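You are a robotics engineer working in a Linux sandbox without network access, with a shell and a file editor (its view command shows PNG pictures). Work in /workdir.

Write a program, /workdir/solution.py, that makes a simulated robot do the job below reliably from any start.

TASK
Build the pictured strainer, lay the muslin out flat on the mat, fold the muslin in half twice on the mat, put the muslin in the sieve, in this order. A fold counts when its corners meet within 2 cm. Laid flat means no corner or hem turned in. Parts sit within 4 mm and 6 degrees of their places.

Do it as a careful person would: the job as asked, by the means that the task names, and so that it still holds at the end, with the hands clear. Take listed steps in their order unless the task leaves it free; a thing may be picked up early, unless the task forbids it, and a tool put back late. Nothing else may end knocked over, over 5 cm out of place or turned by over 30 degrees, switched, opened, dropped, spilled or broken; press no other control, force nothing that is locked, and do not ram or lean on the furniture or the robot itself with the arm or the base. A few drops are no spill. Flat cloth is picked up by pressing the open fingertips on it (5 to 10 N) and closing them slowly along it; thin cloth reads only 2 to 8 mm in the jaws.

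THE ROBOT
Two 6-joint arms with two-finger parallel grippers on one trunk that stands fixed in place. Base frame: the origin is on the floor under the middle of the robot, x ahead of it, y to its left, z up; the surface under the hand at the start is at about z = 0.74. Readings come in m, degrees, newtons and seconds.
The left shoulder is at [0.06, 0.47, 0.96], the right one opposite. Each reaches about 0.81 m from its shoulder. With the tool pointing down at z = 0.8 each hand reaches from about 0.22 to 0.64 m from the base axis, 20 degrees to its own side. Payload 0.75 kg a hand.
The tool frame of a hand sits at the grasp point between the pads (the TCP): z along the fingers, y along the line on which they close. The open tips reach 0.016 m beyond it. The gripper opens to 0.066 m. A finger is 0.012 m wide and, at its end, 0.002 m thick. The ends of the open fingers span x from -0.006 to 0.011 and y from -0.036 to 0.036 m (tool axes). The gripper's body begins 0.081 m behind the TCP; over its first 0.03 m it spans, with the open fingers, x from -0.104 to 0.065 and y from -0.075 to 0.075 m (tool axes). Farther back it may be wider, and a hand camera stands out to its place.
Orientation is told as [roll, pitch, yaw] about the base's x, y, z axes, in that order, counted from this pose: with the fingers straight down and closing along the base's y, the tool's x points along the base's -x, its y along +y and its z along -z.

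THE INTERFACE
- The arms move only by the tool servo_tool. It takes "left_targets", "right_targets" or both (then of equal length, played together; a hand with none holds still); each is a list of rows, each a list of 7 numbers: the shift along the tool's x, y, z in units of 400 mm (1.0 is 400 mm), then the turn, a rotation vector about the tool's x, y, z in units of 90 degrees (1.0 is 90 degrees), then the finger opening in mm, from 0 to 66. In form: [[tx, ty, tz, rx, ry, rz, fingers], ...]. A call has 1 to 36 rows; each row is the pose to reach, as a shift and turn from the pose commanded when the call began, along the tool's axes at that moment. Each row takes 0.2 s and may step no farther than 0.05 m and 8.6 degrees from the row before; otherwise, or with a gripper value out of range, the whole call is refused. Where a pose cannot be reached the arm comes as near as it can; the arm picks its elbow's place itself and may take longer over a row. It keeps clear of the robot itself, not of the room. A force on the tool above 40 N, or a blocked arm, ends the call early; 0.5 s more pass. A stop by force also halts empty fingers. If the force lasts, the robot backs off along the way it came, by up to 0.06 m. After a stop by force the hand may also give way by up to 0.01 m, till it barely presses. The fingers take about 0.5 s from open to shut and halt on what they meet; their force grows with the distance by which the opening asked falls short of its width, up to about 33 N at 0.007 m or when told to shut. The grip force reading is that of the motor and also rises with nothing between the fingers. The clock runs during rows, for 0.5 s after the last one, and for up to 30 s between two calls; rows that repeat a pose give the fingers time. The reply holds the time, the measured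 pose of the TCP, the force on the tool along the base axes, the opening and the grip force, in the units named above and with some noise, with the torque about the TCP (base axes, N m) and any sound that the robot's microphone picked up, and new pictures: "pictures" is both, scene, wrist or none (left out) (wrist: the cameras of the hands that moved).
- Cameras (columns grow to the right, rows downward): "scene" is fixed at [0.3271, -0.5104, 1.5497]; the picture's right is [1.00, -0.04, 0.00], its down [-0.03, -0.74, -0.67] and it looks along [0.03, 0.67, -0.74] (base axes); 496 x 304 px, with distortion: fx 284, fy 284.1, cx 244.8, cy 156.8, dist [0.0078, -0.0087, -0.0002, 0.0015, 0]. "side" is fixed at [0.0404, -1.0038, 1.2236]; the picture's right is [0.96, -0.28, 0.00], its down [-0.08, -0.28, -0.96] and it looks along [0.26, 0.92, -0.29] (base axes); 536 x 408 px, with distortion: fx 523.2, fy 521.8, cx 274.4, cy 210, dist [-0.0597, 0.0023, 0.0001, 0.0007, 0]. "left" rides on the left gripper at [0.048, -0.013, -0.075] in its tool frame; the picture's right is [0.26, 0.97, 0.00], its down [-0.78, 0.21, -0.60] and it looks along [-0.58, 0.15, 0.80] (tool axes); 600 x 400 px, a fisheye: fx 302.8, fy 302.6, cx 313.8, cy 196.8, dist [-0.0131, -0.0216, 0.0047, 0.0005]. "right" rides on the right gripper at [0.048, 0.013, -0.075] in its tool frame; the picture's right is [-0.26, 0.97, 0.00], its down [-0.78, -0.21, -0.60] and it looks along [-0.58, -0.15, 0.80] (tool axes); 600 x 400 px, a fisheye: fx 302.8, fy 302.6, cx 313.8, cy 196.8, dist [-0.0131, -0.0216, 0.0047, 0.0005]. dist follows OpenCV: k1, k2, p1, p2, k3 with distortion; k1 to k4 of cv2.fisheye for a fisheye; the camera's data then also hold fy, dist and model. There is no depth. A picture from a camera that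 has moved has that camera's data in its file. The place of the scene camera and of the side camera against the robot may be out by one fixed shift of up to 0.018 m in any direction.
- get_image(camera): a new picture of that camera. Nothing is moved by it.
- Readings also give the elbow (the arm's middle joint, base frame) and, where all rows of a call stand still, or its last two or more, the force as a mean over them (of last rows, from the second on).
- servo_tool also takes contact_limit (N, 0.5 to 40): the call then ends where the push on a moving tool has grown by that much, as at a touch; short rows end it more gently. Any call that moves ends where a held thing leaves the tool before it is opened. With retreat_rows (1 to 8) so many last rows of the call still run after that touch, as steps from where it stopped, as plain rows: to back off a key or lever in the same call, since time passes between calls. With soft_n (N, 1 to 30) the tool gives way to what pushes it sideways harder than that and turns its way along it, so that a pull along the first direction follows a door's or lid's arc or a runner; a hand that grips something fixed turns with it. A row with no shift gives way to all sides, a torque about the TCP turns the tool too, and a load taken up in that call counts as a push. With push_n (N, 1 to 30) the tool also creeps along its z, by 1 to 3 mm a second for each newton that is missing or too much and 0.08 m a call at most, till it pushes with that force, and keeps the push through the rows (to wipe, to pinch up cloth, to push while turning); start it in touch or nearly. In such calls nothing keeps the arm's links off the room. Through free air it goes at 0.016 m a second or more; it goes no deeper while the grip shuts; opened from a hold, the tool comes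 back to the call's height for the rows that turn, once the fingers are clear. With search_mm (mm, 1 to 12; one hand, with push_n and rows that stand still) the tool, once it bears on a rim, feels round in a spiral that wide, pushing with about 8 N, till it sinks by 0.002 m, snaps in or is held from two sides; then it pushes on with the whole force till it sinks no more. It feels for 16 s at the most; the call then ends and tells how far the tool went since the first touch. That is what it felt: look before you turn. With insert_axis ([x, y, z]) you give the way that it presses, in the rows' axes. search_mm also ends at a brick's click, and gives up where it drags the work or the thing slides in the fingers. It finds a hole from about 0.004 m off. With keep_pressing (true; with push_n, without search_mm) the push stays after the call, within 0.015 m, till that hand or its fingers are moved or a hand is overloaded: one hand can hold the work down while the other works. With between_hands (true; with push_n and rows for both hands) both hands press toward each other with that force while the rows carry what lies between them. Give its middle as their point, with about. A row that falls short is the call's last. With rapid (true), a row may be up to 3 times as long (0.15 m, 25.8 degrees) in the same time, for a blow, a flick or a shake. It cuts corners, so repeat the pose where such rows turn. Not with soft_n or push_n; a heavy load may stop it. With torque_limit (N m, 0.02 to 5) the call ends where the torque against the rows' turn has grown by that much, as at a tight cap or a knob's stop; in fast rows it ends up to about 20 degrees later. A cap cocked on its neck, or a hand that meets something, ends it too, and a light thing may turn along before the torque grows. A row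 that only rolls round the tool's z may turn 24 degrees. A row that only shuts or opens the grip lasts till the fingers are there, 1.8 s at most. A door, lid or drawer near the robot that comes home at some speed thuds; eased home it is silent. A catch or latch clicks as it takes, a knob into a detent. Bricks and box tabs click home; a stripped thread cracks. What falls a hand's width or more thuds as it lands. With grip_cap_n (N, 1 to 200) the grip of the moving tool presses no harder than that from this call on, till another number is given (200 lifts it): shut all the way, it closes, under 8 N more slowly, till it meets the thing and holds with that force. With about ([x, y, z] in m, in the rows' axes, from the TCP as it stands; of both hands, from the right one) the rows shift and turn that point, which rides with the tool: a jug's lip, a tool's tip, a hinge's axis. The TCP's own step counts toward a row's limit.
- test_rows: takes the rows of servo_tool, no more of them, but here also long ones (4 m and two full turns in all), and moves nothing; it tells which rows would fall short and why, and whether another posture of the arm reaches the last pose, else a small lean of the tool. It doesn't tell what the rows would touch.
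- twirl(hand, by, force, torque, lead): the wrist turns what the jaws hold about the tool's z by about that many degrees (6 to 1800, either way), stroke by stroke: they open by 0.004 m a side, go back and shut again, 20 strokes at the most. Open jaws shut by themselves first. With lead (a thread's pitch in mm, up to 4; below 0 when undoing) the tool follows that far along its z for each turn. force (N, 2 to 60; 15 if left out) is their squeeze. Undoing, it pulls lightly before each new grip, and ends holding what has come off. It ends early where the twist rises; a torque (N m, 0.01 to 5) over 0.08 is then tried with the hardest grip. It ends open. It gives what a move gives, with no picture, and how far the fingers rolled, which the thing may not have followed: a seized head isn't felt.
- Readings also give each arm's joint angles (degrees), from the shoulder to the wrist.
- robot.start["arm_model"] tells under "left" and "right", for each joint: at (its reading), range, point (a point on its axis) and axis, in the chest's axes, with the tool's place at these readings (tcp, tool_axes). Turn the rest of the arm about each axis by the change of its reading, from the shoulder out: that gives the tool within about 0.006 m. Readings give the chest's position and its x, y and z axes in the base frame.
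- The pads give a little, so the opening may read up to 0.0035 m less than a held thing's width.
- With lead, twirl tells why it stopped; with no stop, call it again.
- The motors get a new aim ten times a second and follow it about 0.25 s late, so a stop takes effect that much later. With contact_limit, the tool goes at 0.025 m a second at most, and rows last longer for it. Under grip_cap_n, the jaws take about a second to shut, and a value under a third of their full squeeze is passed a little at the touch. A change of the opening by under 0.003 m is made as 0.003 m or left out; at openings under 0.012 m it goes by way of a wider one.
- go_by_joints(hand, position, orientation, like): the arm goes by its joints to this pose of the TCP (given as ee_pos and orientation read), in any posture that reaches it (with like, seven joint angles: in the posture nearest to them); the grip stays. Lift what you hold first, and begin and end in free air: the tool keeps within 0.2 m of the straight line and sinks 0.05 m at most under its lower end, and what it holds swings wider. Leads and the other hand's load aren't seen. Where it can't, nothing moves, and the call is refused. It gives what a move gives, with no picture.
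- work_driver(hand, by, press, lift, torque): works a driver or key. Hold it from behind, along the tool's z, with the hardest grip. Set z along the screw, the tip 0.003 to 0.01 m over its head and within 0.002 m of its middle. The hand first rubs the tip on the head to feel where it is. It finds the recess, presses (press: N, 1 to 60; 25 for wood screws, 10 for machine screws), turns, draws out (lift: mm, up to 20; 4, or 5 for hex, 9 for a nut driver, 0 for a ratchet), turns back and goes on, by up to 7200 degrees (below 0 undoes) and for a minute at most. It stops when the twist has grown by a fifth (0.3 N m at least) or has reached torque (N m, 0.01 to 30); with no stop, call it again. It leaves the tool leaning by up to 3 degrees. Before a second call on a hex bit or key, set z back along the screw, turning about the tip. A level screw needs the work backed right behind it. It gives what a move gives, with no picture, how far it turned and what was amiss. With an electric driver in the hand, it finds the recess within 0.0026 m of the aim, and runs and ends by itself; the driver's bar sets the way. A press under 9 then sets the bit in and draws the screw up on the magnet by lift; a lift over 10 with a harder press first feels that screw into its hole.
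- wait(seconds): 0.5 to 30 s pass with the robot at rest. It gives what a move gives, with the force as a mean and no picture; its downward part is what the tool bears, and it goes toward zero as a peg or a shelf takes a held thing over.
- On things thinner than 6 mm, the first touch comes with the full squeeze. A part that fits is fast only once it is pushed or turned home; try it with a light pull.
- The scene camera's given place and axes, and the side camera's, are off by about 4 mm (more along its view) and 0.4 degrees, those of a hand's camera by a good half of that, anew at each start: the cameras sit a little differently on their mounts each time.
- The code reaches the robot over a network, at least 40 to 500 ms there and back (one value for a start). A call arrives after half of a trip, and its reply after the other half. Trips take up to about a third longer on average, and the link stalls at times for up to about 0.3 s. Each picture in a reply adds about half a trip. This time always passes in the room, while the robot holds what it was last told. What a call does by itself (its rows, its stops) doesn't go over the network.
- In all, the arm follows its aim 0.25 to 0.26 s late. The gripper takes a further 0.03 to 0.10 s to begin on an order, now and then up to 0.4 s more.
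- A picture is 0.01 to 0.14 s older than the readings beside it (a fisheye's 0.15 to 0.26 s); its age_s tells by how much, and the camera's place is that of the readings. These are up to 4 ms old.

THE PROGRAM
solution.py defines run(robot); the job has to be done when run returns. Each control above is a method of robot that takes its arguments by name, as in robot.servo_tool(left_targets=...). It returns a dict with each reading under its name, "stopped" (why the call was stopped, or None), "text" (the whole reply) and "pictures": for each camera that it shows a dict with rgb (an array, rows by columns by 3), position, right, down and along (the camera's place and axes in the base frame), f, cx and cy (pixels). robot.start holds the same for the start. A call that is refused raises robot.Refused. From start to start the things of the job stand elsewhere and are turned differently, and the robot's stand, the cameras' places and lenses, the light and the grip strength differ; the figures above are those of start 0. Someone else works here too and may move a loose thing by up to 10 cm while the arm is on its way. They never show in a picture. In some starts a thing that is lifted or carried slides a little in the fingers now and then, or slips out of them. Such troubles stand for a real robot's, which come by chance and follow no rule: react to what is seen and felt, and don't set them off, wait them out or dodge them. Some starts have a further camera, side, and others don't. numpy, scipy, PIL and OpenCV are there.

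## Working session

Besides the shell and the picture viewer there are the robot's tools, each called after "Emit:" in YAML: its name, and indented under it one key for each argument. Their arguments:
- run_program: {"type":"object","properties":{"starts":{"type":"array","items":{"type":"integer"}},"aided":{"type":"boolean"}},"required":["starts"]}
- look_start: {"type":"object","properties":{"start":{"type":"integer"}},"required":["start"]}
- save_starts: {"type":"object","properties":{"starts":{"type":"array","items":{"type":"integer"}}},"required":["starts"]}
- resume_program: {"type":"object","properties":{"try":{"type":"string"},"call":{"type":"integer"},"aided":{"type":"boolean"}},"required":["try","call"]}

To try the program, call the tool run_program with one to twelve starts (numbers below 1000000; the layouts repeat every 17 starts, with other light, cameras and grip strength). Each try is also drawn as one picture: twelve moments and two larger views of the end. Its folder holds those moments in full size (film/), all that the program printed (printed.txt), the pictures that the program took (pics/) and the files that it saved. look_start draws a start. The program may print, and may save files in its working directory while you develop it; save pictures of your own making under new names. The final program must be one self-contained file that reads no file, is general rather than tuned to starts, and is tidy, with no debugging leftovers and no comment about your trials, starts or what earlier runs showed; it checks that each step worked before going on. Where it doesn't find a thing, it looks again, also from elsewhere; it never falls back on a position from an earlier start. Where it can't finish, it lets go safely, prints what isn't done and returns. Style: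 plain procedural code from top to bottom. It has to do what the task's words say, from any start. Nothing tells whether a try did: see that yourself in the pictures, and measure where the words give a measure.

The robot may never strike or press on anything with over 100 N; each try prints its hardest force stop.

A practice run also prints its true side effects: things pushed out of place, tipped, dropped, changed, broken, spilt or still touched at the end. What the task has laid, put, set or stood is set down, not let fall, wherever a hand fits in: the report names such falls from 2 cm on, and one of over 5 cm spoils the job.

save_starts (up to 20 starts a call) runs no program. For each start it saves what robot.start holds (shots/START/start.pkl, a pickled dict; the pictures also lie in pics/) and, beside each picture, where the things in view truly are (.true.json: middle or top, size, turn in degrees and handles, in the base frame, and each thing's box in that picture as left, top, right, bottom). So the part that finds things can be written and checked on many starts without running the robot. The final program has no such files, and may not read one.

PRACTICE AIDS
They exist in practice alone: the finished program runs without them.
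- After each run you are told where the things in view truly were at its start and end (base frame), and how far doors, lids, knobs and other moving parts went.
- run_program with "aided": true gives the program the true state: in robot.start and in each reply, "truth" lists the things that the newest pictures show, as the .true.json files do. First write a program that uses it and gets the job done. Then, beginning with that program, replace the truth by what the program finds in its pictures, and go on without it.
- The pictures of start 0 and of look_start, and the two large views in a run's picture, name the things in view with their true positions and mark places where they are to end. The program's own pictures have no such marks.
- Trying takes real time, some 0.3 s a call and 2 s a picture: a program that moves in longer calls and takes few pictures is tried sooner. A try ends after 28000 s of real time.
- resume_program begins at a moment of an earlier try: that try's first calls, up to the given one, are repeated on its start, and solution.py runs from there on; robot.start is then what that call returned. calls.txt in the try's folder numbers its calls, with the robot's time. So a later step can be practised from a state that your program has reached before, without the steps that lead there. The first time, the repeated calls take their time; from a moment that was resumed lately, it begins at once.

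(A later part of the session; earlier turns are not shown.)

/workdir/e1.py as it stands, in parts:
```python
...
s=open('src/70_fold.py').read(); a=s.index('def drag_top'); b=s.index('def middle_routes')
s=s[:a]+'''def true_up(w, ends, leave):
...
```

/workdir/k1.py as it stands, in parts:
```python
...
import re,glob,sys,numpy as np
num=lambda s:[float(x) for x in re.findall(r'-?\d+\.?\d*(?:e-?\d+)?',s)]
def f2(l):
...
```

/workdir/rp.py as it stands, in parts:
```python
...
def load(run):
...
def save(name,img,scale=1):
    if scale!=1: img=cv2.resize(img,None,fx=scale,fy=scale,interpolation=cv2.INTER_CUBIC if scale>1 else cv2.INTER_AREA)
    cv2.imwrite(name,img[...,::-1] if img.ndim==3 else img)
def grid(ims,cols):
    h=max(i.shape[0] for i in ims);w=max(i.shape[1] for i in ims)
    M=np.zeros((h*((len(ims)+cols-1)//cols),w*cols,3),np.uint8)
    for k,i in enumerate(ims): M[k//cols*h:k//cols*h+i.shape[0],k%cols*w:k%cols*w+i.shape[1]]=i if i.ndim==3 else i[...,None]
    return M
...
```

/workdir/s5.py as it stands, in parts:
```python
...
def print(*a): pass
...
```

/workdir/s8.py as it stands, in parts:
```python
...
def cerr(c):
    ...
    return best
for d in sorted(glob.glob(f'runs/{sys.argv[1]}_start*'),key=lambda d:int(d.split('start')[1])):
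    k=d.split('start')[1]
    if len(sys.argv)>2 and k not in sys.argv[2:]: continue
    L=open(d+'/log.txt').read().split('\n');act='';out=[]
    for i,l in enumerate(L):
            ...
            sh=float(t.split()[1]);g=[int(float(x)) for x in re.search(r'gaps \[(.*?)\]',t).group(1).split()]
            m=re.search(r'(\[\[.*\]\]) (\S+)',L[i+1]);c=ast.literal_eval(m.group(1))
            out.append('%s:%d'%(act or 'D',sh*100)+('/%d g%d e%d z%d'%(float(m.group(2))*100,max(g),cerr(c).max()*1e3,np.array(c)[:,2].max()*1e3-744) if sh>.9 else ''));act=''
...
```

```bash
cd /workdir && cat > k2.py <<'E'
"""after each spread that ends near flat: corner errors of held and free corners"""
import sys,re,glob,ast,numpy as np
exec(open('s8.py').read().split('for d in')[0])
num=lambda s:[float(x) for x in re.findall(r'-?\d+\.?\d*(?:e-?\d+)?',s)]
for d in sorted(sum((glob.glob(f'runs/{r}_start*') for r in sys.argv[1:]),[])):
    L=open(d+'/log.txt').read().split('\n');act=None
    for i,l in enumerate(L):
        t=l.split('] ',1)[-1]
        if t.startswith('plan '): act=('H' if 'True' in t else 'S')+('+' if float(t.split()[3])>0 else '-');hang=None;st=[];run='-';ops=''
        if t.startswith('drag ') : run=t.split()[1]
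        if t.startswith('stretch'): st=t.split()[1:]
        if t.startswith('  cloth hanging') and act: hang=np.array(ast.literal_eval(re.search(r'(\[\[.*\]\])',t).group(1)))
        if t.startswith('  cloth down') and act: down=np.array(ast.literal_eval(re.search(r'(\[\[.*\]\])',t).group(1)))
        if t.startswith('seen '):
            sh=float(t.split()[1])
            if act and hang is not None and sh>.9:
                m=re.search(r'(\[\[.*\]\]) (\S+)',L[i+1]);c=np.array(ast.literal_eval(m.group(1)));e=cerr(c)*1e3;o=np.argsort(-hang[:,2]);o=np.r_[sorted(o[:2],key=lambda i:-c[i,1]),sorted(o[2:],key=lambda i:-c[i,1])]
                g=re.search(r'gaps (.*) \d+$',t).group(1)
                print(d[5:8],d[-2:],l[1:4],act,run,'%.2f'%float(m.group(2)),'held',' '.join('e%2.0f z%2.0f h%3.0f'%(e[k],c[k,2]*1e3-744,hang[k,2]*1e3-1014) for k in o[:2]),'| free',' '.join('e%2.0f z%2.0f'%(e[k],c[k,2]*1e3-744) for k in o[2:]),'|',re.sub(r'[. ]+',' ',g),' '.join(st))
            act=None
E
python3 k2.py 040 041
```

```text
040 34  85 H+ 0.03 0.86 held e25 z12 h  9 e20 z 1 h -2 | free e32 z10 e 9 z 3 | [19 16 10 9 ] 0.1919 10.1 0.0013 0.0022
040 34  99 H- 0.07 1.00 held e 1 z12 h  7 e 3 z 4 h  8 | free e 1 z 1 e 2 z 1 | [0 0 3 4 ] 0.2288 6.7 0.001 0.0013
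040 35  97 H- 0.07 0.97 held e 4 z10 h  1 e 5 z 6 h  8 | free e21 z14 e 3 z 1 | [ 1 8 3 10 ] 0.2248 11.2 0.0016 0.002
040 35 118 H- - 0.92 held e15 z14 h  1 e20 z 4 h -1 | free e 4 z 1 e 9 z 3 | [14 15 1 7 ] 
040 35 151 H- 0.07 0.93 held e 3 z12 h 12 e21 z 1 h-16 | free e 3 z 1 e 5 z 2 | [13 15 12 0 ] 0.2202 13.0 0.0016 0.0016
040 36  77 H- 0.07 0.86 held e 9 z10 h  2 e46 z 0 h-13 | free e19 z 1 e26 z11 | [27 18 22 6 ] 0.2036 17.0 0.0015 0.0022
040 36 109 H- 0.07 0.97 held e13 z 1 h -2 e 3 z10 h  0 | free e 3 z 6 e16 z 8 | [ 0 12 1 7 ] 0.2212 16.8 0.0015 0.0019
040 36 129 H+ 0.03 0.97 held e 3 z10 h  9 e12 z 9 h 14 | free e10 z 1 e 4 z 8 | [ 0 11 0 6 ] 0.2101 7.9 0.0022 0.0019
040 36 159 H- 0.07 0.97 held e 2 z11 h 22 e16 z 1 h -4 | free e17 z15 e 2 z 8 | [ 9 0 12 0 ] 0.2145 12.7 0.0011 0.0019
040 39  56 H- 0.07 0.99 held e 2 z 1 h -6 e 9 z 1 h -5 | free e 1 z 1 e 1 z 6 | [1 7 0 0 ] 0.2103 11.1 0.0016 0.0016
040 40  77 H- 0.07 0.90 held e 7 z 4 h  8 e13 z 1 h -3 | free e 5 z 1 e13 z 4 | [ 1 16 10 7 ] 0.2253 14.0 0.0012 0.0016
040 40  95 H+ 0.03 0.99 held e 4 z 5 h 11 e10 z 1 h -2 | free e 2 z 2 e 3 z 1 | [0 0 4 0 ] 0.2243 4.7 0.0012 0.0016
040 42  85 H- 0.07 0.97 held e13 z 1 h -3 e11 z 1 h -4 | free e 2 z 1 e 6 z 7 | [5 9 1 2 ] 0.219 11.8 0.002 0.002
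040 42 109 H+ 0.0 0.95 held e 2 z 2 h  3 e 4 z12 h  7 | free e 8 z 1 e 4 z 1 | [7 3 0 0 ] 0.2226 4.6 0.0013 0.0014
040 43  53 H- 0.07 0.90 held e 8 z 6 h  6 e18 z-3 h-16 | free e11 z 2 e42 z 1 | [16 26 6 2 ] 0.2027 14.1 0.002 0.002
040 43  71 H- 0.07 0.96 held e 1 z 8 h  7 e 1 z 6 h  1 | free e28 z 1 e 1 z 4 | [ 2 1 25 2 ] 0.2278 2.2 0.0009 0.0009
040 43 105 H- 0.07 0.98 held e 1 z 8 h  2 e 1 z 9 h  8 | free e10 z 4 e 2 z 3 | [ 0 1 13 0 ] 0.2214 3.7 0.0012 0.0009
040 46  69 H- 0.03 0.92 held e10 z 4 h-24 e20 z 1 h 13 | free e23 z18 e 6 z 1 | [11 26 10 18 ] 0.1788 9.2 0.0015 0.0015
040 46  88 H+ 0.07 0.96 held e 3 z10 h 15 e21 z 1 h -2 | free e 5 z 3 e 8 z14 | [ 6 15 8 0 ] 0.2089 8.1 0.0015 0.0019
040 46 164 H- 0.03 0.99 held e 1 z 4 h  1 e 3 z 8 h  5 | free e 4 z 1 e 3 z 1 | [1 0 3 2 ] 0.2259 10.8 0.0015 0.0015
040 47  40 H+ 0.03 1.00 held e 4 z 4 h  5 e10 z 0 h -2 | free e 2 z 1 e 3 z 1 | [0 3 0 2 ] 0.2223 8.7 0.0014 0.0022
040 48 107 H+ 0.05 0.85 held e19 z 1 h  8 e32 z21 h 13 | free e 7 z 2 e37 z 1 | [ 7 23 14 18 ] 0.2182 10.6 0.0014 0.0017
040 48 145 H+ 0.05 0.96 held e26 z 1 h -3 e 4 z 2 h -4 | free e 3 z 1 e 6 z 1 | [ 4 12 0 3 ] 0.2155 7.9 0.0012 0.0014
040 48 169 H- 0.05 0.94 held e46 z 3 h -2 e 4 z 2 h -1 | free e 4 z 6 e 7 z 1 | [16 0 10 2 ] 0.2076 15.1 0.0017 0.0017
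040 50 145 H- 0.07 0.88 held e35 z 1 h-14 e18 z10 h  8 | free e56 z26 e17 z 1 | [ 6 9 25 21 ] 0.2119 7.7 0.002 0.0018
040 50 166 H- 0.07 0.95 held e 0 z10 h  7 e 0 z 8 h  6 | free e 0 z 1 e64 z10 | [ 1 34 6 2 ] 0.2272 3.0 0.0012 0.0016
040 50 180 H- 0.07 0.95 held e 1 z11 h  3 e 1 z 8 h  6 | free e 0 z 1 e64 z10 | [ 2 35 4 2 ] 0.228 1.2 0.0016 0.0016
041 51  52 H+ 0.03 0.98 held e17 z 0 h -3 e 1 z 2 h -2 | free e 2 z 1 e 2 z 5 | [2 4 1 5 ] [ 4 5 4 11 ] 0.2213 12.2 0.0023 0.0014
041 51  83 H- 0.07 1.00 held e 3 z 5 h  6 e 5 z 5 h  2 | free e 2 z 1 e 2 z 3 | [0 0 0 2 ] [0 0 3 7 ] 0.2244 7.1 0.0017 0.0014
041 51 121 S+ 0.03 0.95 held e 9 z 2 h  7 e 8 z-3 h-12 | free e29 z14 e 0 z 1 | [22 8 13 4 ] [20 13 9 3 ] 0.2049 18.0 0.0014 0.002
041 51 133 H- 0.07 0.86 held e13 z 1 h -8 e91 z 1 h-35 | free e20 z13 e11 z-2 | [51 10 26 9 ] [33 10 17 13 ] 0.2104 10.4 0.0017 0.0029
041 51 147 H+ 0.03 0.97 held e22 z13 h 14 e 4 z 5 h -1 | free e 3 z 1 e 7 z12 | [ 2 12 0 12 ] [ 6 10 1 15 ] 0.2044 16.1 0.0017 0.0017
041 52  65 H- 0.07 0.99 held e 2 z 9 h 10 e17 z 1 h  1 | free e 4 z 1 e 3 z 1 | [ 0 10 0 0 ] [2 7 4 2 ] 0.2057 9.3 0.0019 0.0016
041 53 128 H+ 0.03 0.99 held e 4 z 1 h  9 e 6 z 6 h  4 | free e 3 z 1 e 2 z 1 | [4 0 5 1 ] [7 0 9 2 ] 0.2285 5.3 0.0016 0.0018
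041 54  49 H+ 0.05 0.99 held e 5 z 1 h -1 e 6 z 4 h  7 | free e 6 z 1 e17 z 1 | [17 0 0 0 ] [16 1 6 3 ] 0.2185 8.0 0.0019 0.0011
041 54 141 H+ 0.05 0.96 held e17 z 1 h -2 e 7 z 4 h 18 | free e 2 z12 e14 z 1 | [15 0 3 9 ] [14 3 11 5 ] 0.1745 10.0 0.0019 0.0016
041 55  65 H+ 0.05 0.98 held e 2 z 5 h  8 e 1 z11 h  6 | free e 6 z 8 e 5 z 1 | [8 0 1 5 ] [7 1 2 7 ] 0.2268 10.1 0.0015 0.0013
041 56  37 H+ 0.03 0.98 held e 2 z 6 h  7 e20 z 1 h -4 | free e 1 z 7 e 2 z 3 | [4 2 4 0 ] [ 7 1 11 1 ] 0.2185 13.3 0.0027 0.0017
041 56  71 H- 0.07 0.99 held e 2 z 6 h  6 e15 z11 h 11 | free e 3 z 1 e 2 z-2 | [ 1 14 2 5 ] [ 5 17 5 9 ] 0.2063 8.2 0.0017 0.0023
041 56  84 H- 0.07 0.99 held e12 z 1 h  3 e 4 z 7 h  1 | free e 5 z 4 e14 z15 | [12 0 6 0 ] [14 0 12 1 ] 0.228 10.8 0.0023 0.0019
041 56 110 H- - 0.98 held e 2 z 7 h  7 e31 z 0 h -7 | free e 6 z14 e 4 z 5 | [ 4 13 0 5 ] [ 0 17 0 12 ] 
041 56 123 H+ 0.03 0.95 held e 2 z11 h 12 e 1 z 4 h  5 | free e 3 z 6 e14 z 1 | [ 2 14 1 2 ] [ 5 15 0 0 ] 0.2223 4.8 0.0015 0.0021
041 57  49 H- 0.07 0.97 held e12 z 7 h  5 e 3 z 6 h  6 | free e 3 z 1 e 2 z 1 | [8 2 4 0 ] [7 4 4 5 ] 0.2137 12.7 0.0018 0.001
041 58  86 H- 0.07 0.97 held e 4 z12 h  9 e 2 z 5 h  5 | free e 9 z 2 e10 z 1 | [ 3 5 11 8 ] [ 6 6 12 7 ] 0.2276 3.5 0.0012 0.0012
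041 58 124 H- 0.07 0.94 held e 3 z 3 h  7 e18 z11 h  5 | free e 4 z 4 e 3 z 0 | [14 7 12 0 ] [ 2 3 5 12 ] 0.2264 1.0 0.0012 0.0016
041 58 136 H+ 0.05 0.93 held e 1 z 6 h 12 e66 z 1 h-16 | free e 2 z 1 e 1 z10 | [ 3 5 27 2 ] [ 6 10 16 0 ] 0.1873 7.5 0.0016 0.002
041 58 165 H- 0.07 0.98 held e 2 z 5 h  3 e 1 z13 h  9 | free e 3 z 6 e 2 z 1 | [1 2 2 0 ] [4 3 5 0 ] 0.2272 2.5 0.0016 0.002
041 59  50 H+ 0.0 0.92 held e52 z 1 h-16 e13 z 5 h  8 | free e 9 z15 e 4 z16 | [15 13 3 22 ] [16 4 12 14 ] 0.1964 10.9 0.0022 0.0017
041 59  99 H- 0.07 1.00 held e 1 z 7 h  8 e 2 z 8 h -2 | free e13 z19 e 3 z 1 | [0 0 0 7 ] [ 0 3 5 12 ] 0.2282 1.7 0.0017 0.0017
041 60  71 H+ 0.05 0.86 held e30 z 1 h  2 e42 z 1 h-12 | free e16 z 1 e15 z 1 | [13 18 12 15 ] [7 5 8 5 ] 0.193 12.5 0.0016 0.0022
041 60  99 H- 0.07 0.94 held e22 z 2 h  4 e11 z 1 h  0 | free e 2 z 1 e10 z13 | [ 3 11 4 11 ] [ 0 6 4 15 ] 0.2114 9.1 0.0011 0.0013
041 60 128 H+ 0.05 0.99 held e 4 z 4 h  9 e 9 z 5 h 19 | free e 2 z 4 e 3 z 5 | [0 9 0 4 ] [ 1 13 0 5 ] 0.2219 7.4 0.0021 0.0022
041 61  74 H+ 0.0 0.94 held e 5 z 1 h  1 e41 z 1 h -9 | free e 5 z 1 e 7 z 1 | [ 7 15 9 6 ] [ 8 12 7 6 ] 0.2065 9.6 0.0019 0.0015
041 61 112 H- 0.07 0.98 held e 5 z 1 h -3 e 2 z 4 h  7 | free e 3 z 8 e15 z 1 | [0 6 3 5 ] [ 1 9 2 12 ] 0.2261 4.5 0.0014 0.0018
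041 62  49 H- 0.07 0.98 held e 2 z 9 h 11 e 8 z 4 h  5 | free e 0 z 4 e 2 z 1 | [3 0 7 0 ] [4 3 7 0 ] 0.2225 15.4 0.0012 0.0009
```

```bash
cd /workdir && python3 -c "
from rp import *
ims=[cv2.imread('runs/041_start%d/corners.png'%k)[...,::-1] for k in (54,60,62,52)]
ims=[cv2.resize(i,None,fx=.8,fy=.8,interpolation=cv2.INTER_AREA) for i in ims]
save('v/m.png',grid(ims,1))"
```

```text
(no output)
```

View /workdir/v/m.png

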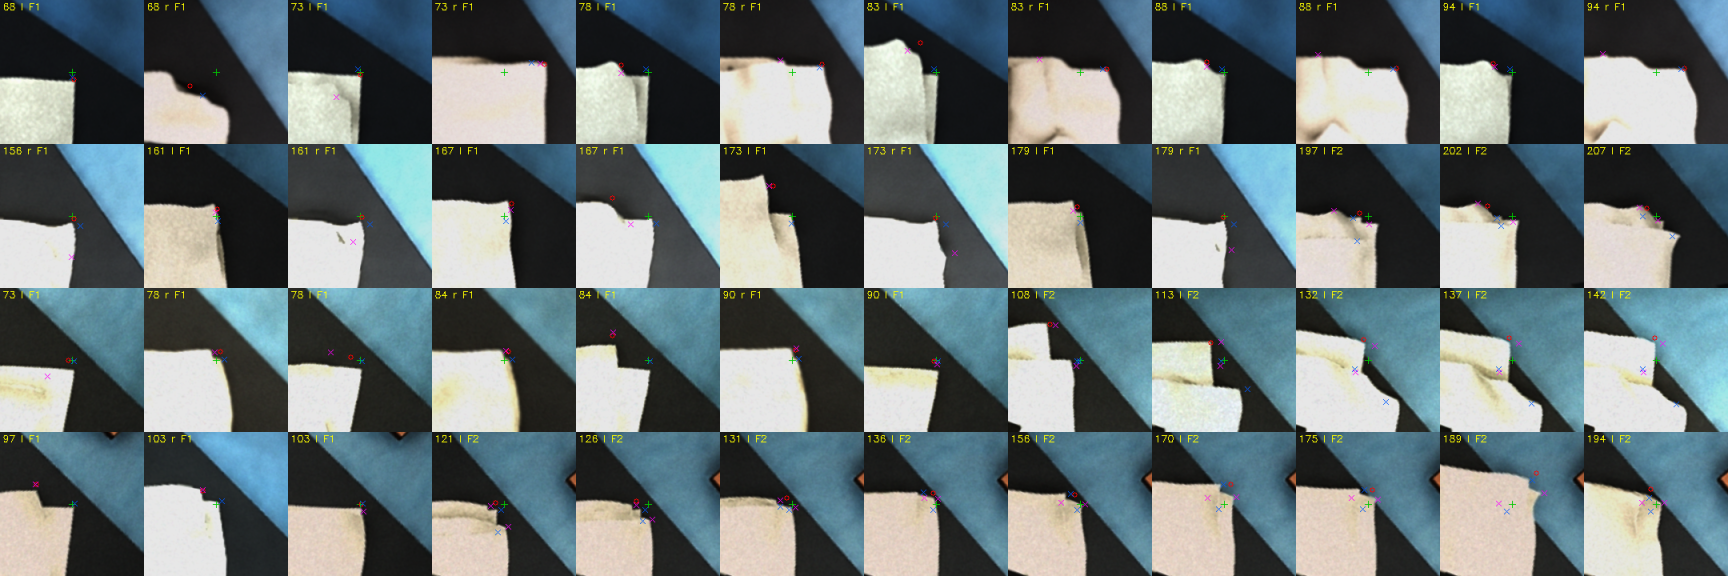

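```bash
cd /workdir && cat m1.py; ls runs/041_start57/map_* runs/041_start62/map_* runs/041_start53/map_* runs/041_start54/map_*| xargs -n1 basename | tr '\n' ' '; sed -n '/AGAIN/,$p' runs/041_start57/log.txt | grep -E "seen|lifted|pressed|cloth pinched" | grep -v -E "checkp|F2" | cut -c1-200
```

```text
"""montage of overhead views at each look, true corners marked: m1.py RUN START:first:count ..."""
import sys
from rp import *
import re,ast
run=sys.argv[1];ims=[]
for spec in sys.argv[2:]:
    k,a,n=map(int,spec.split(':'));d=f'runs/{run}_start{k}';s,L=load(d);cks=sorted(glob.glob(d+'/ck_*.pkl'))
    for f in cks[a:a+n]:
        c=int(f[-7:-4]);w=pickle.load(open(f,'rb'));V=[]
        j=max(i for i in range(c) if any(h in L[i][2].get('pictures',{}) for h in HANDS));r=L[j][2];take_readings(w,r)
        for h in HANDS:
            if h in r['pictures']: V.append(make_view(w,h,r['pictures'][h]))
        v=V[-1];v['camera']=camera_pose(w,v);t=[t for t in r['truth'] if t['name']=='muslin'][0];m=np.array(t['centre']);N=290;S=.37
        g=np.stack(np.meshgrid(np.linspace(S/2,-S/2,N),np.linspace(S/2,-S/2,N),indexing='ij'),-1);P=np.concatenate([g+m[:2],np.full((N,N,1),.746)],-1)
        uv=pixels(v,P.reshape(-1,3)).reshape(N,N,2).astype(np.float32);im=cv2.remap(v['rgb'],uv[...,0],uv[...,1],cv2.INTER_CUBIC).astype(float)
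        hi=np.percentile(im[...,0],97);im=np.ascontiguousarray((255*np.clip((im/hi),0,1.03)**3/1.1).astype(np.uint8))
        for i,p in enumerate(t['own_corners']):
            u=((m[:2]+S/2-p[:2])/S*N).astype(int)[::-1];cv2.drawMarker(im,tuple(map(int,u)),(255,0,255),cv2.MARKER_TILTED_CROSS,6);cv2.putText(im,'%d:%d'%(i,p[2]*1e3-744),(int(u[0])+4,int(u[1])-3),0,.38,(255,60,0),1)
        ims.append(label(im,f'{k} c{c}'))
save('v/m.png',grid(ims,6))
map_011.png map_022.png map_036.png map_049.png map_061.png map_076.png map_089.png map_102.png map_115.png map_133.png map_162.png map_175.png map_188.png map_212.png map_226.png map_012.png map_023.png map_036.png map_055.png map_100.png map_112.png map_124.png map_010.png map_021.png map_036.png map_049.png map_082.png map_112.png map_127.png map_138.png map_149.png map_010.png map_021.png map_035.png map_055.png map_095.png map_119.png map_144.png [127 403.9] seen 0.265 0.0135 [0.1302 0.1187 0.1174 0.1328] gaps [86. 89. 89. 98.] [11.  3.  4. 19.] 0
[127 403.9]   cloth seen [[0.416, 0.191, 0.755], [0.434, 0.17, 0.745], [0.424, 0.186, 0.745], [0.415, 0.187, 0.755]] 0.27 0.764 [0.029 0.019 0.013 0.004]
[131 417.6] pressed left (0.006, 0.048, 0.027, 0.0) [ 0.8044 -1.4982  1.6387] [ 0.8 -0.3  6.3] [  0.  -0. -24.]
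[133 428.5] lifted [0.004]
[133 428.5]   cloth pinched [[0.425, 0.177, 0.798], [0.431, 0.169, 0.768], [0.424, 0.187, 0.745], [0.42, 0.172, 0.805]] 0.24 0.805 [0.032 0.03  0.062 0.01 ]
[138 447.3] seen 0.24 0.0184 [0.1081 0.1247 0.1244 0.1204] gaps [114.  96.  92.  89.] [18. 15.  4. 10.] 0
[138 447.3]   cloth seen [[0.371, 0.18, 0.748], [0.383, 0.148, 0.744], [0.408, 0.03, 0.745], [0.368, 0.18, 0.752]] 0.25 0.784 [0.034 0.121 0.155 0.005]
[142 461.1] pressed left (0.006, 0.048, 0.027, 0.0) [ 0.2014 -0.5545  0.6413] [-0.6  1.1  8. ] [  2.   5. -25.]
[144 471.5] lifted [0.0028]
[144 471.5]   cloth pinched [[0.361, 0.167, 0.748], [0.383, 0.147, 0.745], [0.403, 0.023, 0.745], [0.364, 0.159, 0.762]] 0.22 0.79 [0.03  0.126 0.142 0.016]
[149 489.6] seen 0.233 0.016 [0.0715 0.1848 0.0836 0.1838] gaps [106.  75. 110.  79.] [ 5.  5. 12. 10.] 0
[149 489.6]   cloth seen [[0.392, 0.132, 0.744], [0.4, 0.009, 0.753], [0.387, 0.03, 0.745], [0.409, 0.164, 0.745]] 0.25 0.795 [0.124 0.026 0.136 0.036]
[153 502.7] pressed left (0.006, 0.048, 0.027, 0.0) [ 0.5152 -1.0791  2.4976] [-1.   0.2  4.1] [  0.  -0. -66.]
[155 513.8] lifted [0.0032]
[155 513.8]   cloth pinched [[0.392, 0.133, 0.745], [0.401, 0.016, 0.745], [0.377, 0.034, 0.745], [0.402, 0.149, 0.745]] 0.21 0.795 [0.117 0.03  0.118 0.019]
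[160 535.1] seen 0.207 0.0148 [0.0791 0.1568 0.082  0.15  ] gaps [105. 104.  95. 110.] [14. 10. 13. 17.] 0
[160 535.1]   cloth seen [[0.381, 0.067, 0.744], [0.43, 0.141, 0.755], [0.388, 0.109, 0.754], [0.353, 0.01, 0.745]] 0.23 0.798 [0.089 0.053 0.105 0.064]
```

```bash
cd /workdir && python3 -c "
from rp import *
F=['57/map_095','57/map_119','57/map_144','62/map_112','62/map_127','62/map_149','53/map_036','53/map_049','53/map_061','53/map_076','53/map_089','53/map_102']
import os
F=[f for f in sorted(glob.glob('runs/041_start57/map_*'))[-3:]+sorted(glob.glob('runs/041_start62/map_*'))[-2:]+sorted(glob.glob('runs/041_start53/map_*'))[1:9]+sorted(glob.glob('runs/041_start54/map_*'))[-3:]]
ims=[cv2.imread(f)[...,::-1] for f in F];print(F,ims[0].shape)
save('v/m.png',grid(ims,4))"
```

```text
['runs/041_start57/map_127.png', 'runs/041_start57/map_138.png', 'runs/041_start57/map_149.png', 'runs/041_start62/map_119.png', 'runs/041_start62/map_144.png', 'runs/041_start53/map_022.png', 'runs/041_start53/map_036.png', 'runs/041_start53/map_049.png', 'runs/041_start53/map_061.png', 'runs/041_start53/map_076.png', 'runs/041_start53/map_089.png', 'runs/041_start53/map_102.png', 'runs/041_start53/map_115.png', 'runs/041_start54/map_100.png', 'runs/041_start54/map_112.png', 'runs/041_start54/map_124.png'] (347, 413, 3)
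```

View /workdir/v/m.png

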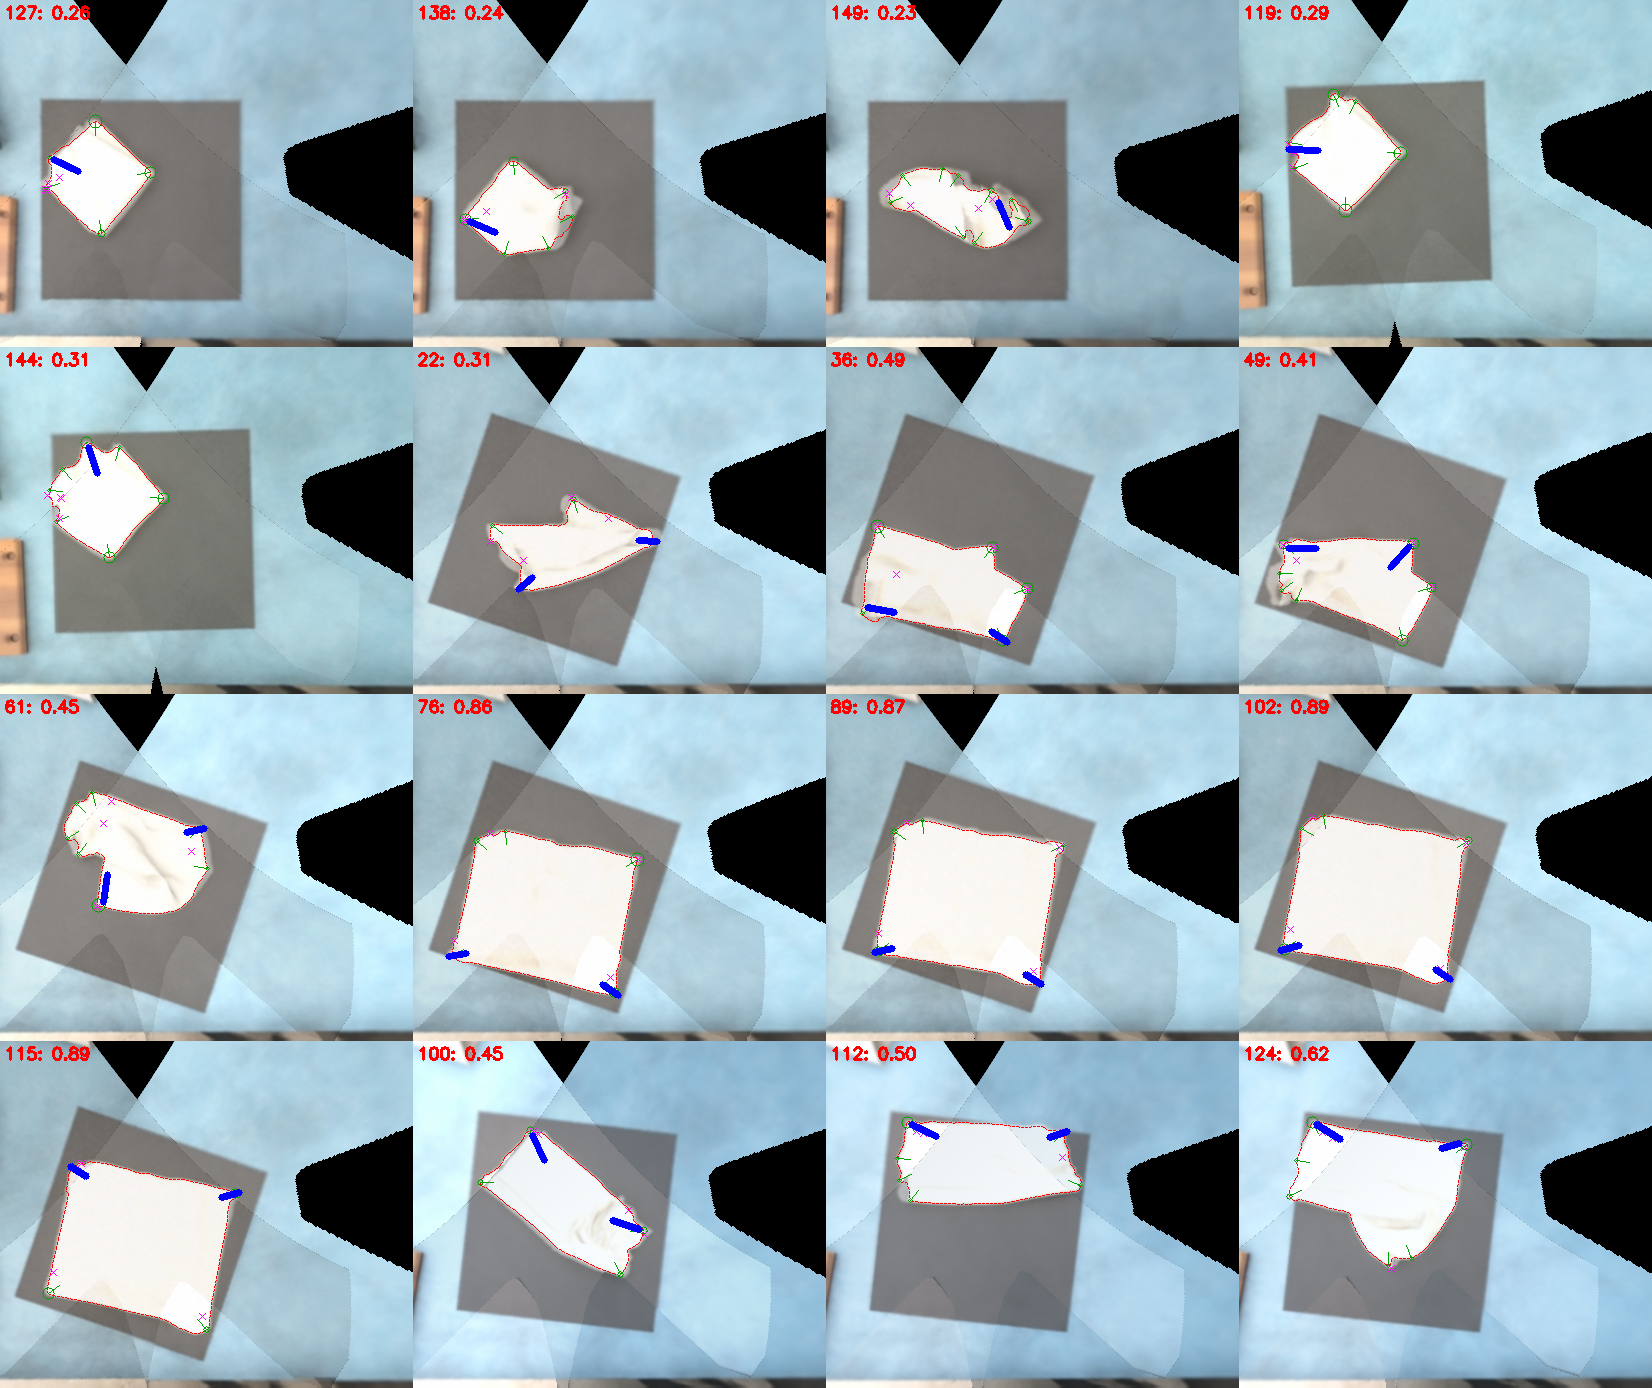

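```bash
cd /workdir && cat > k3.py <<'E'
import sys,re,glob,ast,numpy as np,pickle
for d in sorted(glob.glob('runs/040_*')+glob.glob('runs/041_*')):
    L=open(d+'/log.txt').read().split('\n');s,_=pickle.load(open(d+'/log.pkl','rb'));m=[t for t in s['truth'] if t['name']=='mat' and t['centre'][2]>.743][0];n=0
    for l in L:
        t=l.split('] ',1)[-1]
        if t.startswith('SIDE'): side=int(t.split()[1]);n=0
        if t.startswith('fold plan'): turn=float(t.split()[2])
        if t.startswith('F1 seen'):
            n+=1;c=np.array(ast.literal_eval(re.search(r'lower (\[\[.*\]\])',t).group(1)))-m['centre'][:2];tr=side*np.array([np.cos(turn),np.sin(turn)]);ax=np.array([-np.sin(turn),np.cos(turn)])
            if n<3: print(d[5:8],d[-2:],'side',side,'n',n,'matyaw %3.0f'%((m['yaw']+45)%90-45),'left',(c[0]@np.c_[tr,ax]*1e3).round(),'right',(c[1]@np.c_[tr,ax]*1e3).round(),t[10:52])
E
python3 k3.py | grep "n 1"; sed -n '/^def fits/,/^$/p;/^def arm_balls/,/^$/p;/^def room_left/,/^$/p;/^def hold_pose/,/^$/p;/^def touch_down/,/^$/p;/^def press/,/^$/p;/^def rise/,/^$/p' src/40_space.py; cat src/40_space.py | head -30
```

```text
def arm_balls(w, hand, T):
    """Balls (x, y, z, radius) that cover the hand at T and its forearm."""
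    shoulder, wrist = w[hand]["points"][1], apply(T, [0, 0, -0.2])
    span = wrist - shoulder
    rise = np.sqrt(max(0.303 ** 2 - span @ span / 4, 0.0))
    elbow = shoulder + span / 2 + rise * unit(UP - unit(span) * unit(span)[2])
    forearm = wrist + np.linspace(0.15, 1.0, 6)[:, None] * (elbow - wrist)
    return np.vstack([np.c_[apply(T, HAND_BALLS[:, :3]), HAND_BALLS[:, 3]], np.c_[forearm, np.full(6, 0.045)]])

def room_left(balls, blocks):
    """The least gap between the balls and upright blocks, each given as (pose of its top, half length, half width)."""
    gaps = [balls[3:, 2] - balls[3:, 3] - TABLE]
    for top, half_x, half_y in [*blocks, PLATFORM]:
        local = apply(inv(top), balls[:, :3])
        beyond = np.c_[np.abs(local[:, :2]) - [half_x, half_y], local[:, 2]]
        gaps.append(np.linalg.norm(np.maximum(beyond, 0), axis=1) - balls[:, 3])
    return min(gap.min() for gap in gaps)

def fits(w, hand, T, margin=0.012):
    """Whether the arm can hold the tool at T with joints to spare, clear of what stands on the table."""
    if np.linalg.norm(apply(T, [0, 0, -0.2]) - w[hand]["points"][1]) > 0.585:
        return False
    return room_left(arm_balls(w, hand, T), w["blocks"].values()) > margin and reachable(w[hand], T)

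def hold_pose(w, hand, point, yaw, pitch=0.0, margin=0.012):
    """The pose that fits with the fingertips at the point, leaning least from this yaw and pitch; or None."""
    way = outward(w, hand, point)
    for lean in np.radians(np.arange(0, 66, 5)):
        for turn in (0.0, np.pi, 0.8, -0.8, 2.3, -2.3) if 0 < lean < 0.55 else (0.0,):
            T = at_tip(rot(heading(way + turn - np.pi / 2) * lean) @ tool_axes(yaw, pitch), point)
            if fits(w, hand, T, margin):
                return T
    return None

def press(w, force, openings):
    """Bear down with this force where the tools are, while each hand's fingers take its openings."""
    aims = within_row_limits(w, {hand: [pressing_aim(w[hand], w[hand]["q"], force)] * len(own) for hand, own in openings.items()})
    return play(w, aims, {hand: [own[0]] * (len(aims[hand]) - len(own)) + own for hand, own in openings.items()})

def rise(w, hands, height, **options):
    return move_hands(w, {hand: [raised(tool(w, hand), height)] for hand in hands}, **options)

def touch_down(w, poses):
    """Lower the tools to these poses, and on by small steps until something holds them back."""
    goals = {hand: raised(T, -0.003) for hand, T in poses.items()}
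    for _ in range(8):
        move_hands(w, {hand: [T] for hand, T in goals.items()}, step=0.005)
        print("down", *[(h, round(miss_of(w, h, T, TIP)[2] * 1e3, 1), w[h]["force"][2]) for h, T in goals.items()])  # DEV
        goals = {hand: raised(T, -0.004) for hand, T in goals.items() if miss_of(w, hand, T, TIP)[2] < 0.002}
        if not goals:
            break



# ---------------------------------------------------------------- room to move

TIP = np.array([0.002, 0.0, 0.015])
HAND_BALLS = np.array([[0.003, 0, -0.015, 0.016], [0.003, -0.02, -0.05, 0.024], [0.003, 0.02, -0.05, 0.024],
                       [0, -0.052, -0.088, 0.028], [0, 0, -0.088, 0.03], [0, 0.052, -0.088, 0.028],
                       [0.045, 0, -0.086, 0.024], [-0.05, 0, -0.13, 0.026], [-0.092, 0, -0.122, 0.03],
                       [0, 0, -0.13, 0.042], [0, 0, -0.17, 0.04], [0, 0, -0.2, 0.04]])
PLATFORM = (upright(-0.122, 0.0, 0.84), 0.3, 0.6)


def at_tip(R, point):
    """The tool's pose with these axes and its fingertips at the point."""
    return pose(R, np.asarray(point, float) - R @ TIP)


def tip_of(T):
    return apply(T, TIP)


def outward(w, hand, point):
    return bearing(np.asarray(point) - w[hand]["points"][1])


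def arm_balls(w, hand, T):
    """Balls (x, y, z, radius) that cover the hand at T and its forearm."""
    shoulder, wrist = w[hand]["points"][1], apply(T, [0, 0, -0.2])
    span = wrist - shoulder
    rise = np.sqrt(max(0.303 ** 2 - span @ span / 4, 0.0))Traceback (most recent call last):
  File "/workdir/k3.py", line 3, in <module>
    L=open(d+'/log.txt').read().split('\n');s,_=pickle.load(open(d+'/log.pkl','rb'));m=[t for t in s['truth'] if t['name']=='mat' and t['centre'][2]>.743][0];n=0
                                                                                                                                      ~^^^^^^^^^^
KeyError: 'centre'
```

```bash
cd /workdir && sed -i "s/t\['name'\]=='mat' and t\['centre'\]\[2\]>.743/t['name']=='mat' and 'centre' in t/" k3.py; python3 k3.py | grep "n 1"; cat f2.py | head -20
```

```text
040 34 side 1 n 1 matyaw  16 left [-61. 113.] right [ -59. -122.]      -4 -11 17 lz  3 |  -15  13 12 lz 18 |
040 36 side 1 n 1 matyaw -19 left [-66. 109.] right [ -77. -126.]     -24  14  9 lz  1 |  -31 -17  2 lz  1 |
040 39 side 1 n 1 matyaw  13 left [-53. 114.] right [ -71. -122.]     -10   5 13 lz 20 |  -26  -5  2 lz  1 |
040 40 side -1 n 1 matyaw   1 left [-78. 122.] right [ -77. -122.]       6 -13  6 lz  1 |  -24   6  1 lz  9 |
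040 42 side -1 n 1 matyaw   7 left [-46. 111.] right [ -63. -117.]       8   1  5 lz  4 |  -35  11 14 lz  9 |
040 43 side 1 n 1 matyaw  -7 left [-81. 108.] right [ -66. -129.]     -30   7 14 lz 14 |  -33  -3 11 lz  7 |
040 46 side 1 n 1 matyaw  20 left [-69. 107.] right [ -62. -125.]     -21   6  9 lz 11 |  -25  -0 11 lz  7 |
040 47 side -1 n 1 matyaw  -8 left [-56. 124.] right [ -67. -121.]       7  -1  7 lz  2 |    1  -3  1 lz  1 |
040 48 side 1 n 1 matyaw  21 left [ -8. 144.] right [-40. -90.]      17 -35  1 lz  6 |  -12  27  7 lz  6 |
040 50 side 1 n 1 matyaw  -7 left [-49. 121.] right [ -65. -103.]       4  -7 14 lz  1 |  -10  20  9 lz  1 |
041 51 side 1 n 1 matyaw  16 left [-30. 123.] right [ -74. -106.]       2  -3 10 lz 12 d  4 |  -45  19  5 lz
041 52 side 1 n 1 matyaw   3 left [-60. 135.] right [ -82. -109.]     -30 -22 11 lz  5 d 38 |  -51   2  2 lz
041 53 side -1 n 1 matyaw -19 left [-53. 130.] right [ -61. -112.]     -24  -6  3 lz  1 d 25 |  -19   4 10 lz
041 54 side -1 n 1 matyaw  -7 left [-72. 126.] right [ -58. -107.]     -58 -12  2 lz  1 d 59 |  -34  16 14 lz
041 55 side -1 n 1 matyaw -11 left [-66. 111.] right [ -53. -124.]     -22   6  6 lz  1 d 24 |  -20  -7 12 lz
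041 56 side -1 n 1 matyaw  13 left [-56. 132.] right [ -80. -107.]     -23 -17 12 lz  1 d 31 |  -48  13  7 lz
041 57 side 1 n 1 matyaw   1 left [-71. 123.] right [ -71. -115.]     -30 -18 10 lz  1 d 36 |  -46  16 10 lz
041 59 side 1 n 1 matyaw   7 left [-65. 106.] right [ -53. -125.]     -37  13 14 lz  1 d 42 |  -18  -6 12 lz
041 60 side -1 n 1 matyaw  -7 left [-63. 109.] right [ -37. -131.]     -19   1  9 lz  8 d 19 |  -41 -10 18 lz
041 61 side 1 n 1 matyaw -11 left [-70. 115.] right [ -64. -122.]     -48  13  4 lz  1 d 50 |  -21 -11  3 lz
041 62 side 1 n 1 matyaw   2 left [-53. 140.] right [ -80. -102.]     -24 -20 11 lz  1 d 33 |  -43  16 11 lz
from fake import *
import sys
G['print']=lambda *a,**k:None
def outline(P):
    P=np.array(P)[:,:2];P=P if cross2(P[1]-P[0],P[2]-P[1])>0 else P[::-1]
    pts=np.vstack([np.linspace(a,b,60,endpoint=False) for a,b in zip(P,np.roll(P,-1,0))]);return {'outline':evenly(pts),'share':.5,'cut':np.zeros((0,2)),'middle':np.r_[P.mean(0),.744]}
for k in map(int,sys.argv[1].split(',')):
    F=Fake(k,POLY);w=F.w;m=F.T['mat'][0];b=F.T['strainer base'][0]
    assume(w,'mat',upright(*m['centre'][:2],.744,wrap(np.radians(m['yaw']),np.pi/2)))
    w['blocks']['strainer']=(upright(*b['centre'][:2],.868,np.radians(b['yaw'])),.122,.096);w['blocks']['sieve']=(upright(*b['centre'][:2],.892,np.radians(b['yaw'])),.088,.088)
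    out=[]
    for side in (1,-1):
      for dy,dx in ((-.3,-.02),(-.5,-.01),(-.7,0)):
        L=upright(*(place_of(w,'mat')[:3,3]+[dx,0,0]),dy);xo=-.06*side;xc=xo+side*.12;P=apply(L,[[xo,.12,0],[xo,-.12,0],[xc,-.12,0],[xc,.12,0]])
        w['ends']={'left':{'corner':P[0]},'right':{'corner':P[1]}};w['open_side']=-side*L[:3,0];r=''
        cl=outline(P)
        for hand,sd in (('left',-1),('left',1)):
            st,go=(P[0],P[1]) if sd<0 else (P[1],P[0]);way=unit(go-st);ac=-w['open_side'];best=None
            for skew in (0,.25,.5):
                for g in edge_grasps(w,hand,cl,st+.04*ac,np.cos(skew)*way+np.sin(skew)*ac,END_SCOOP):
```

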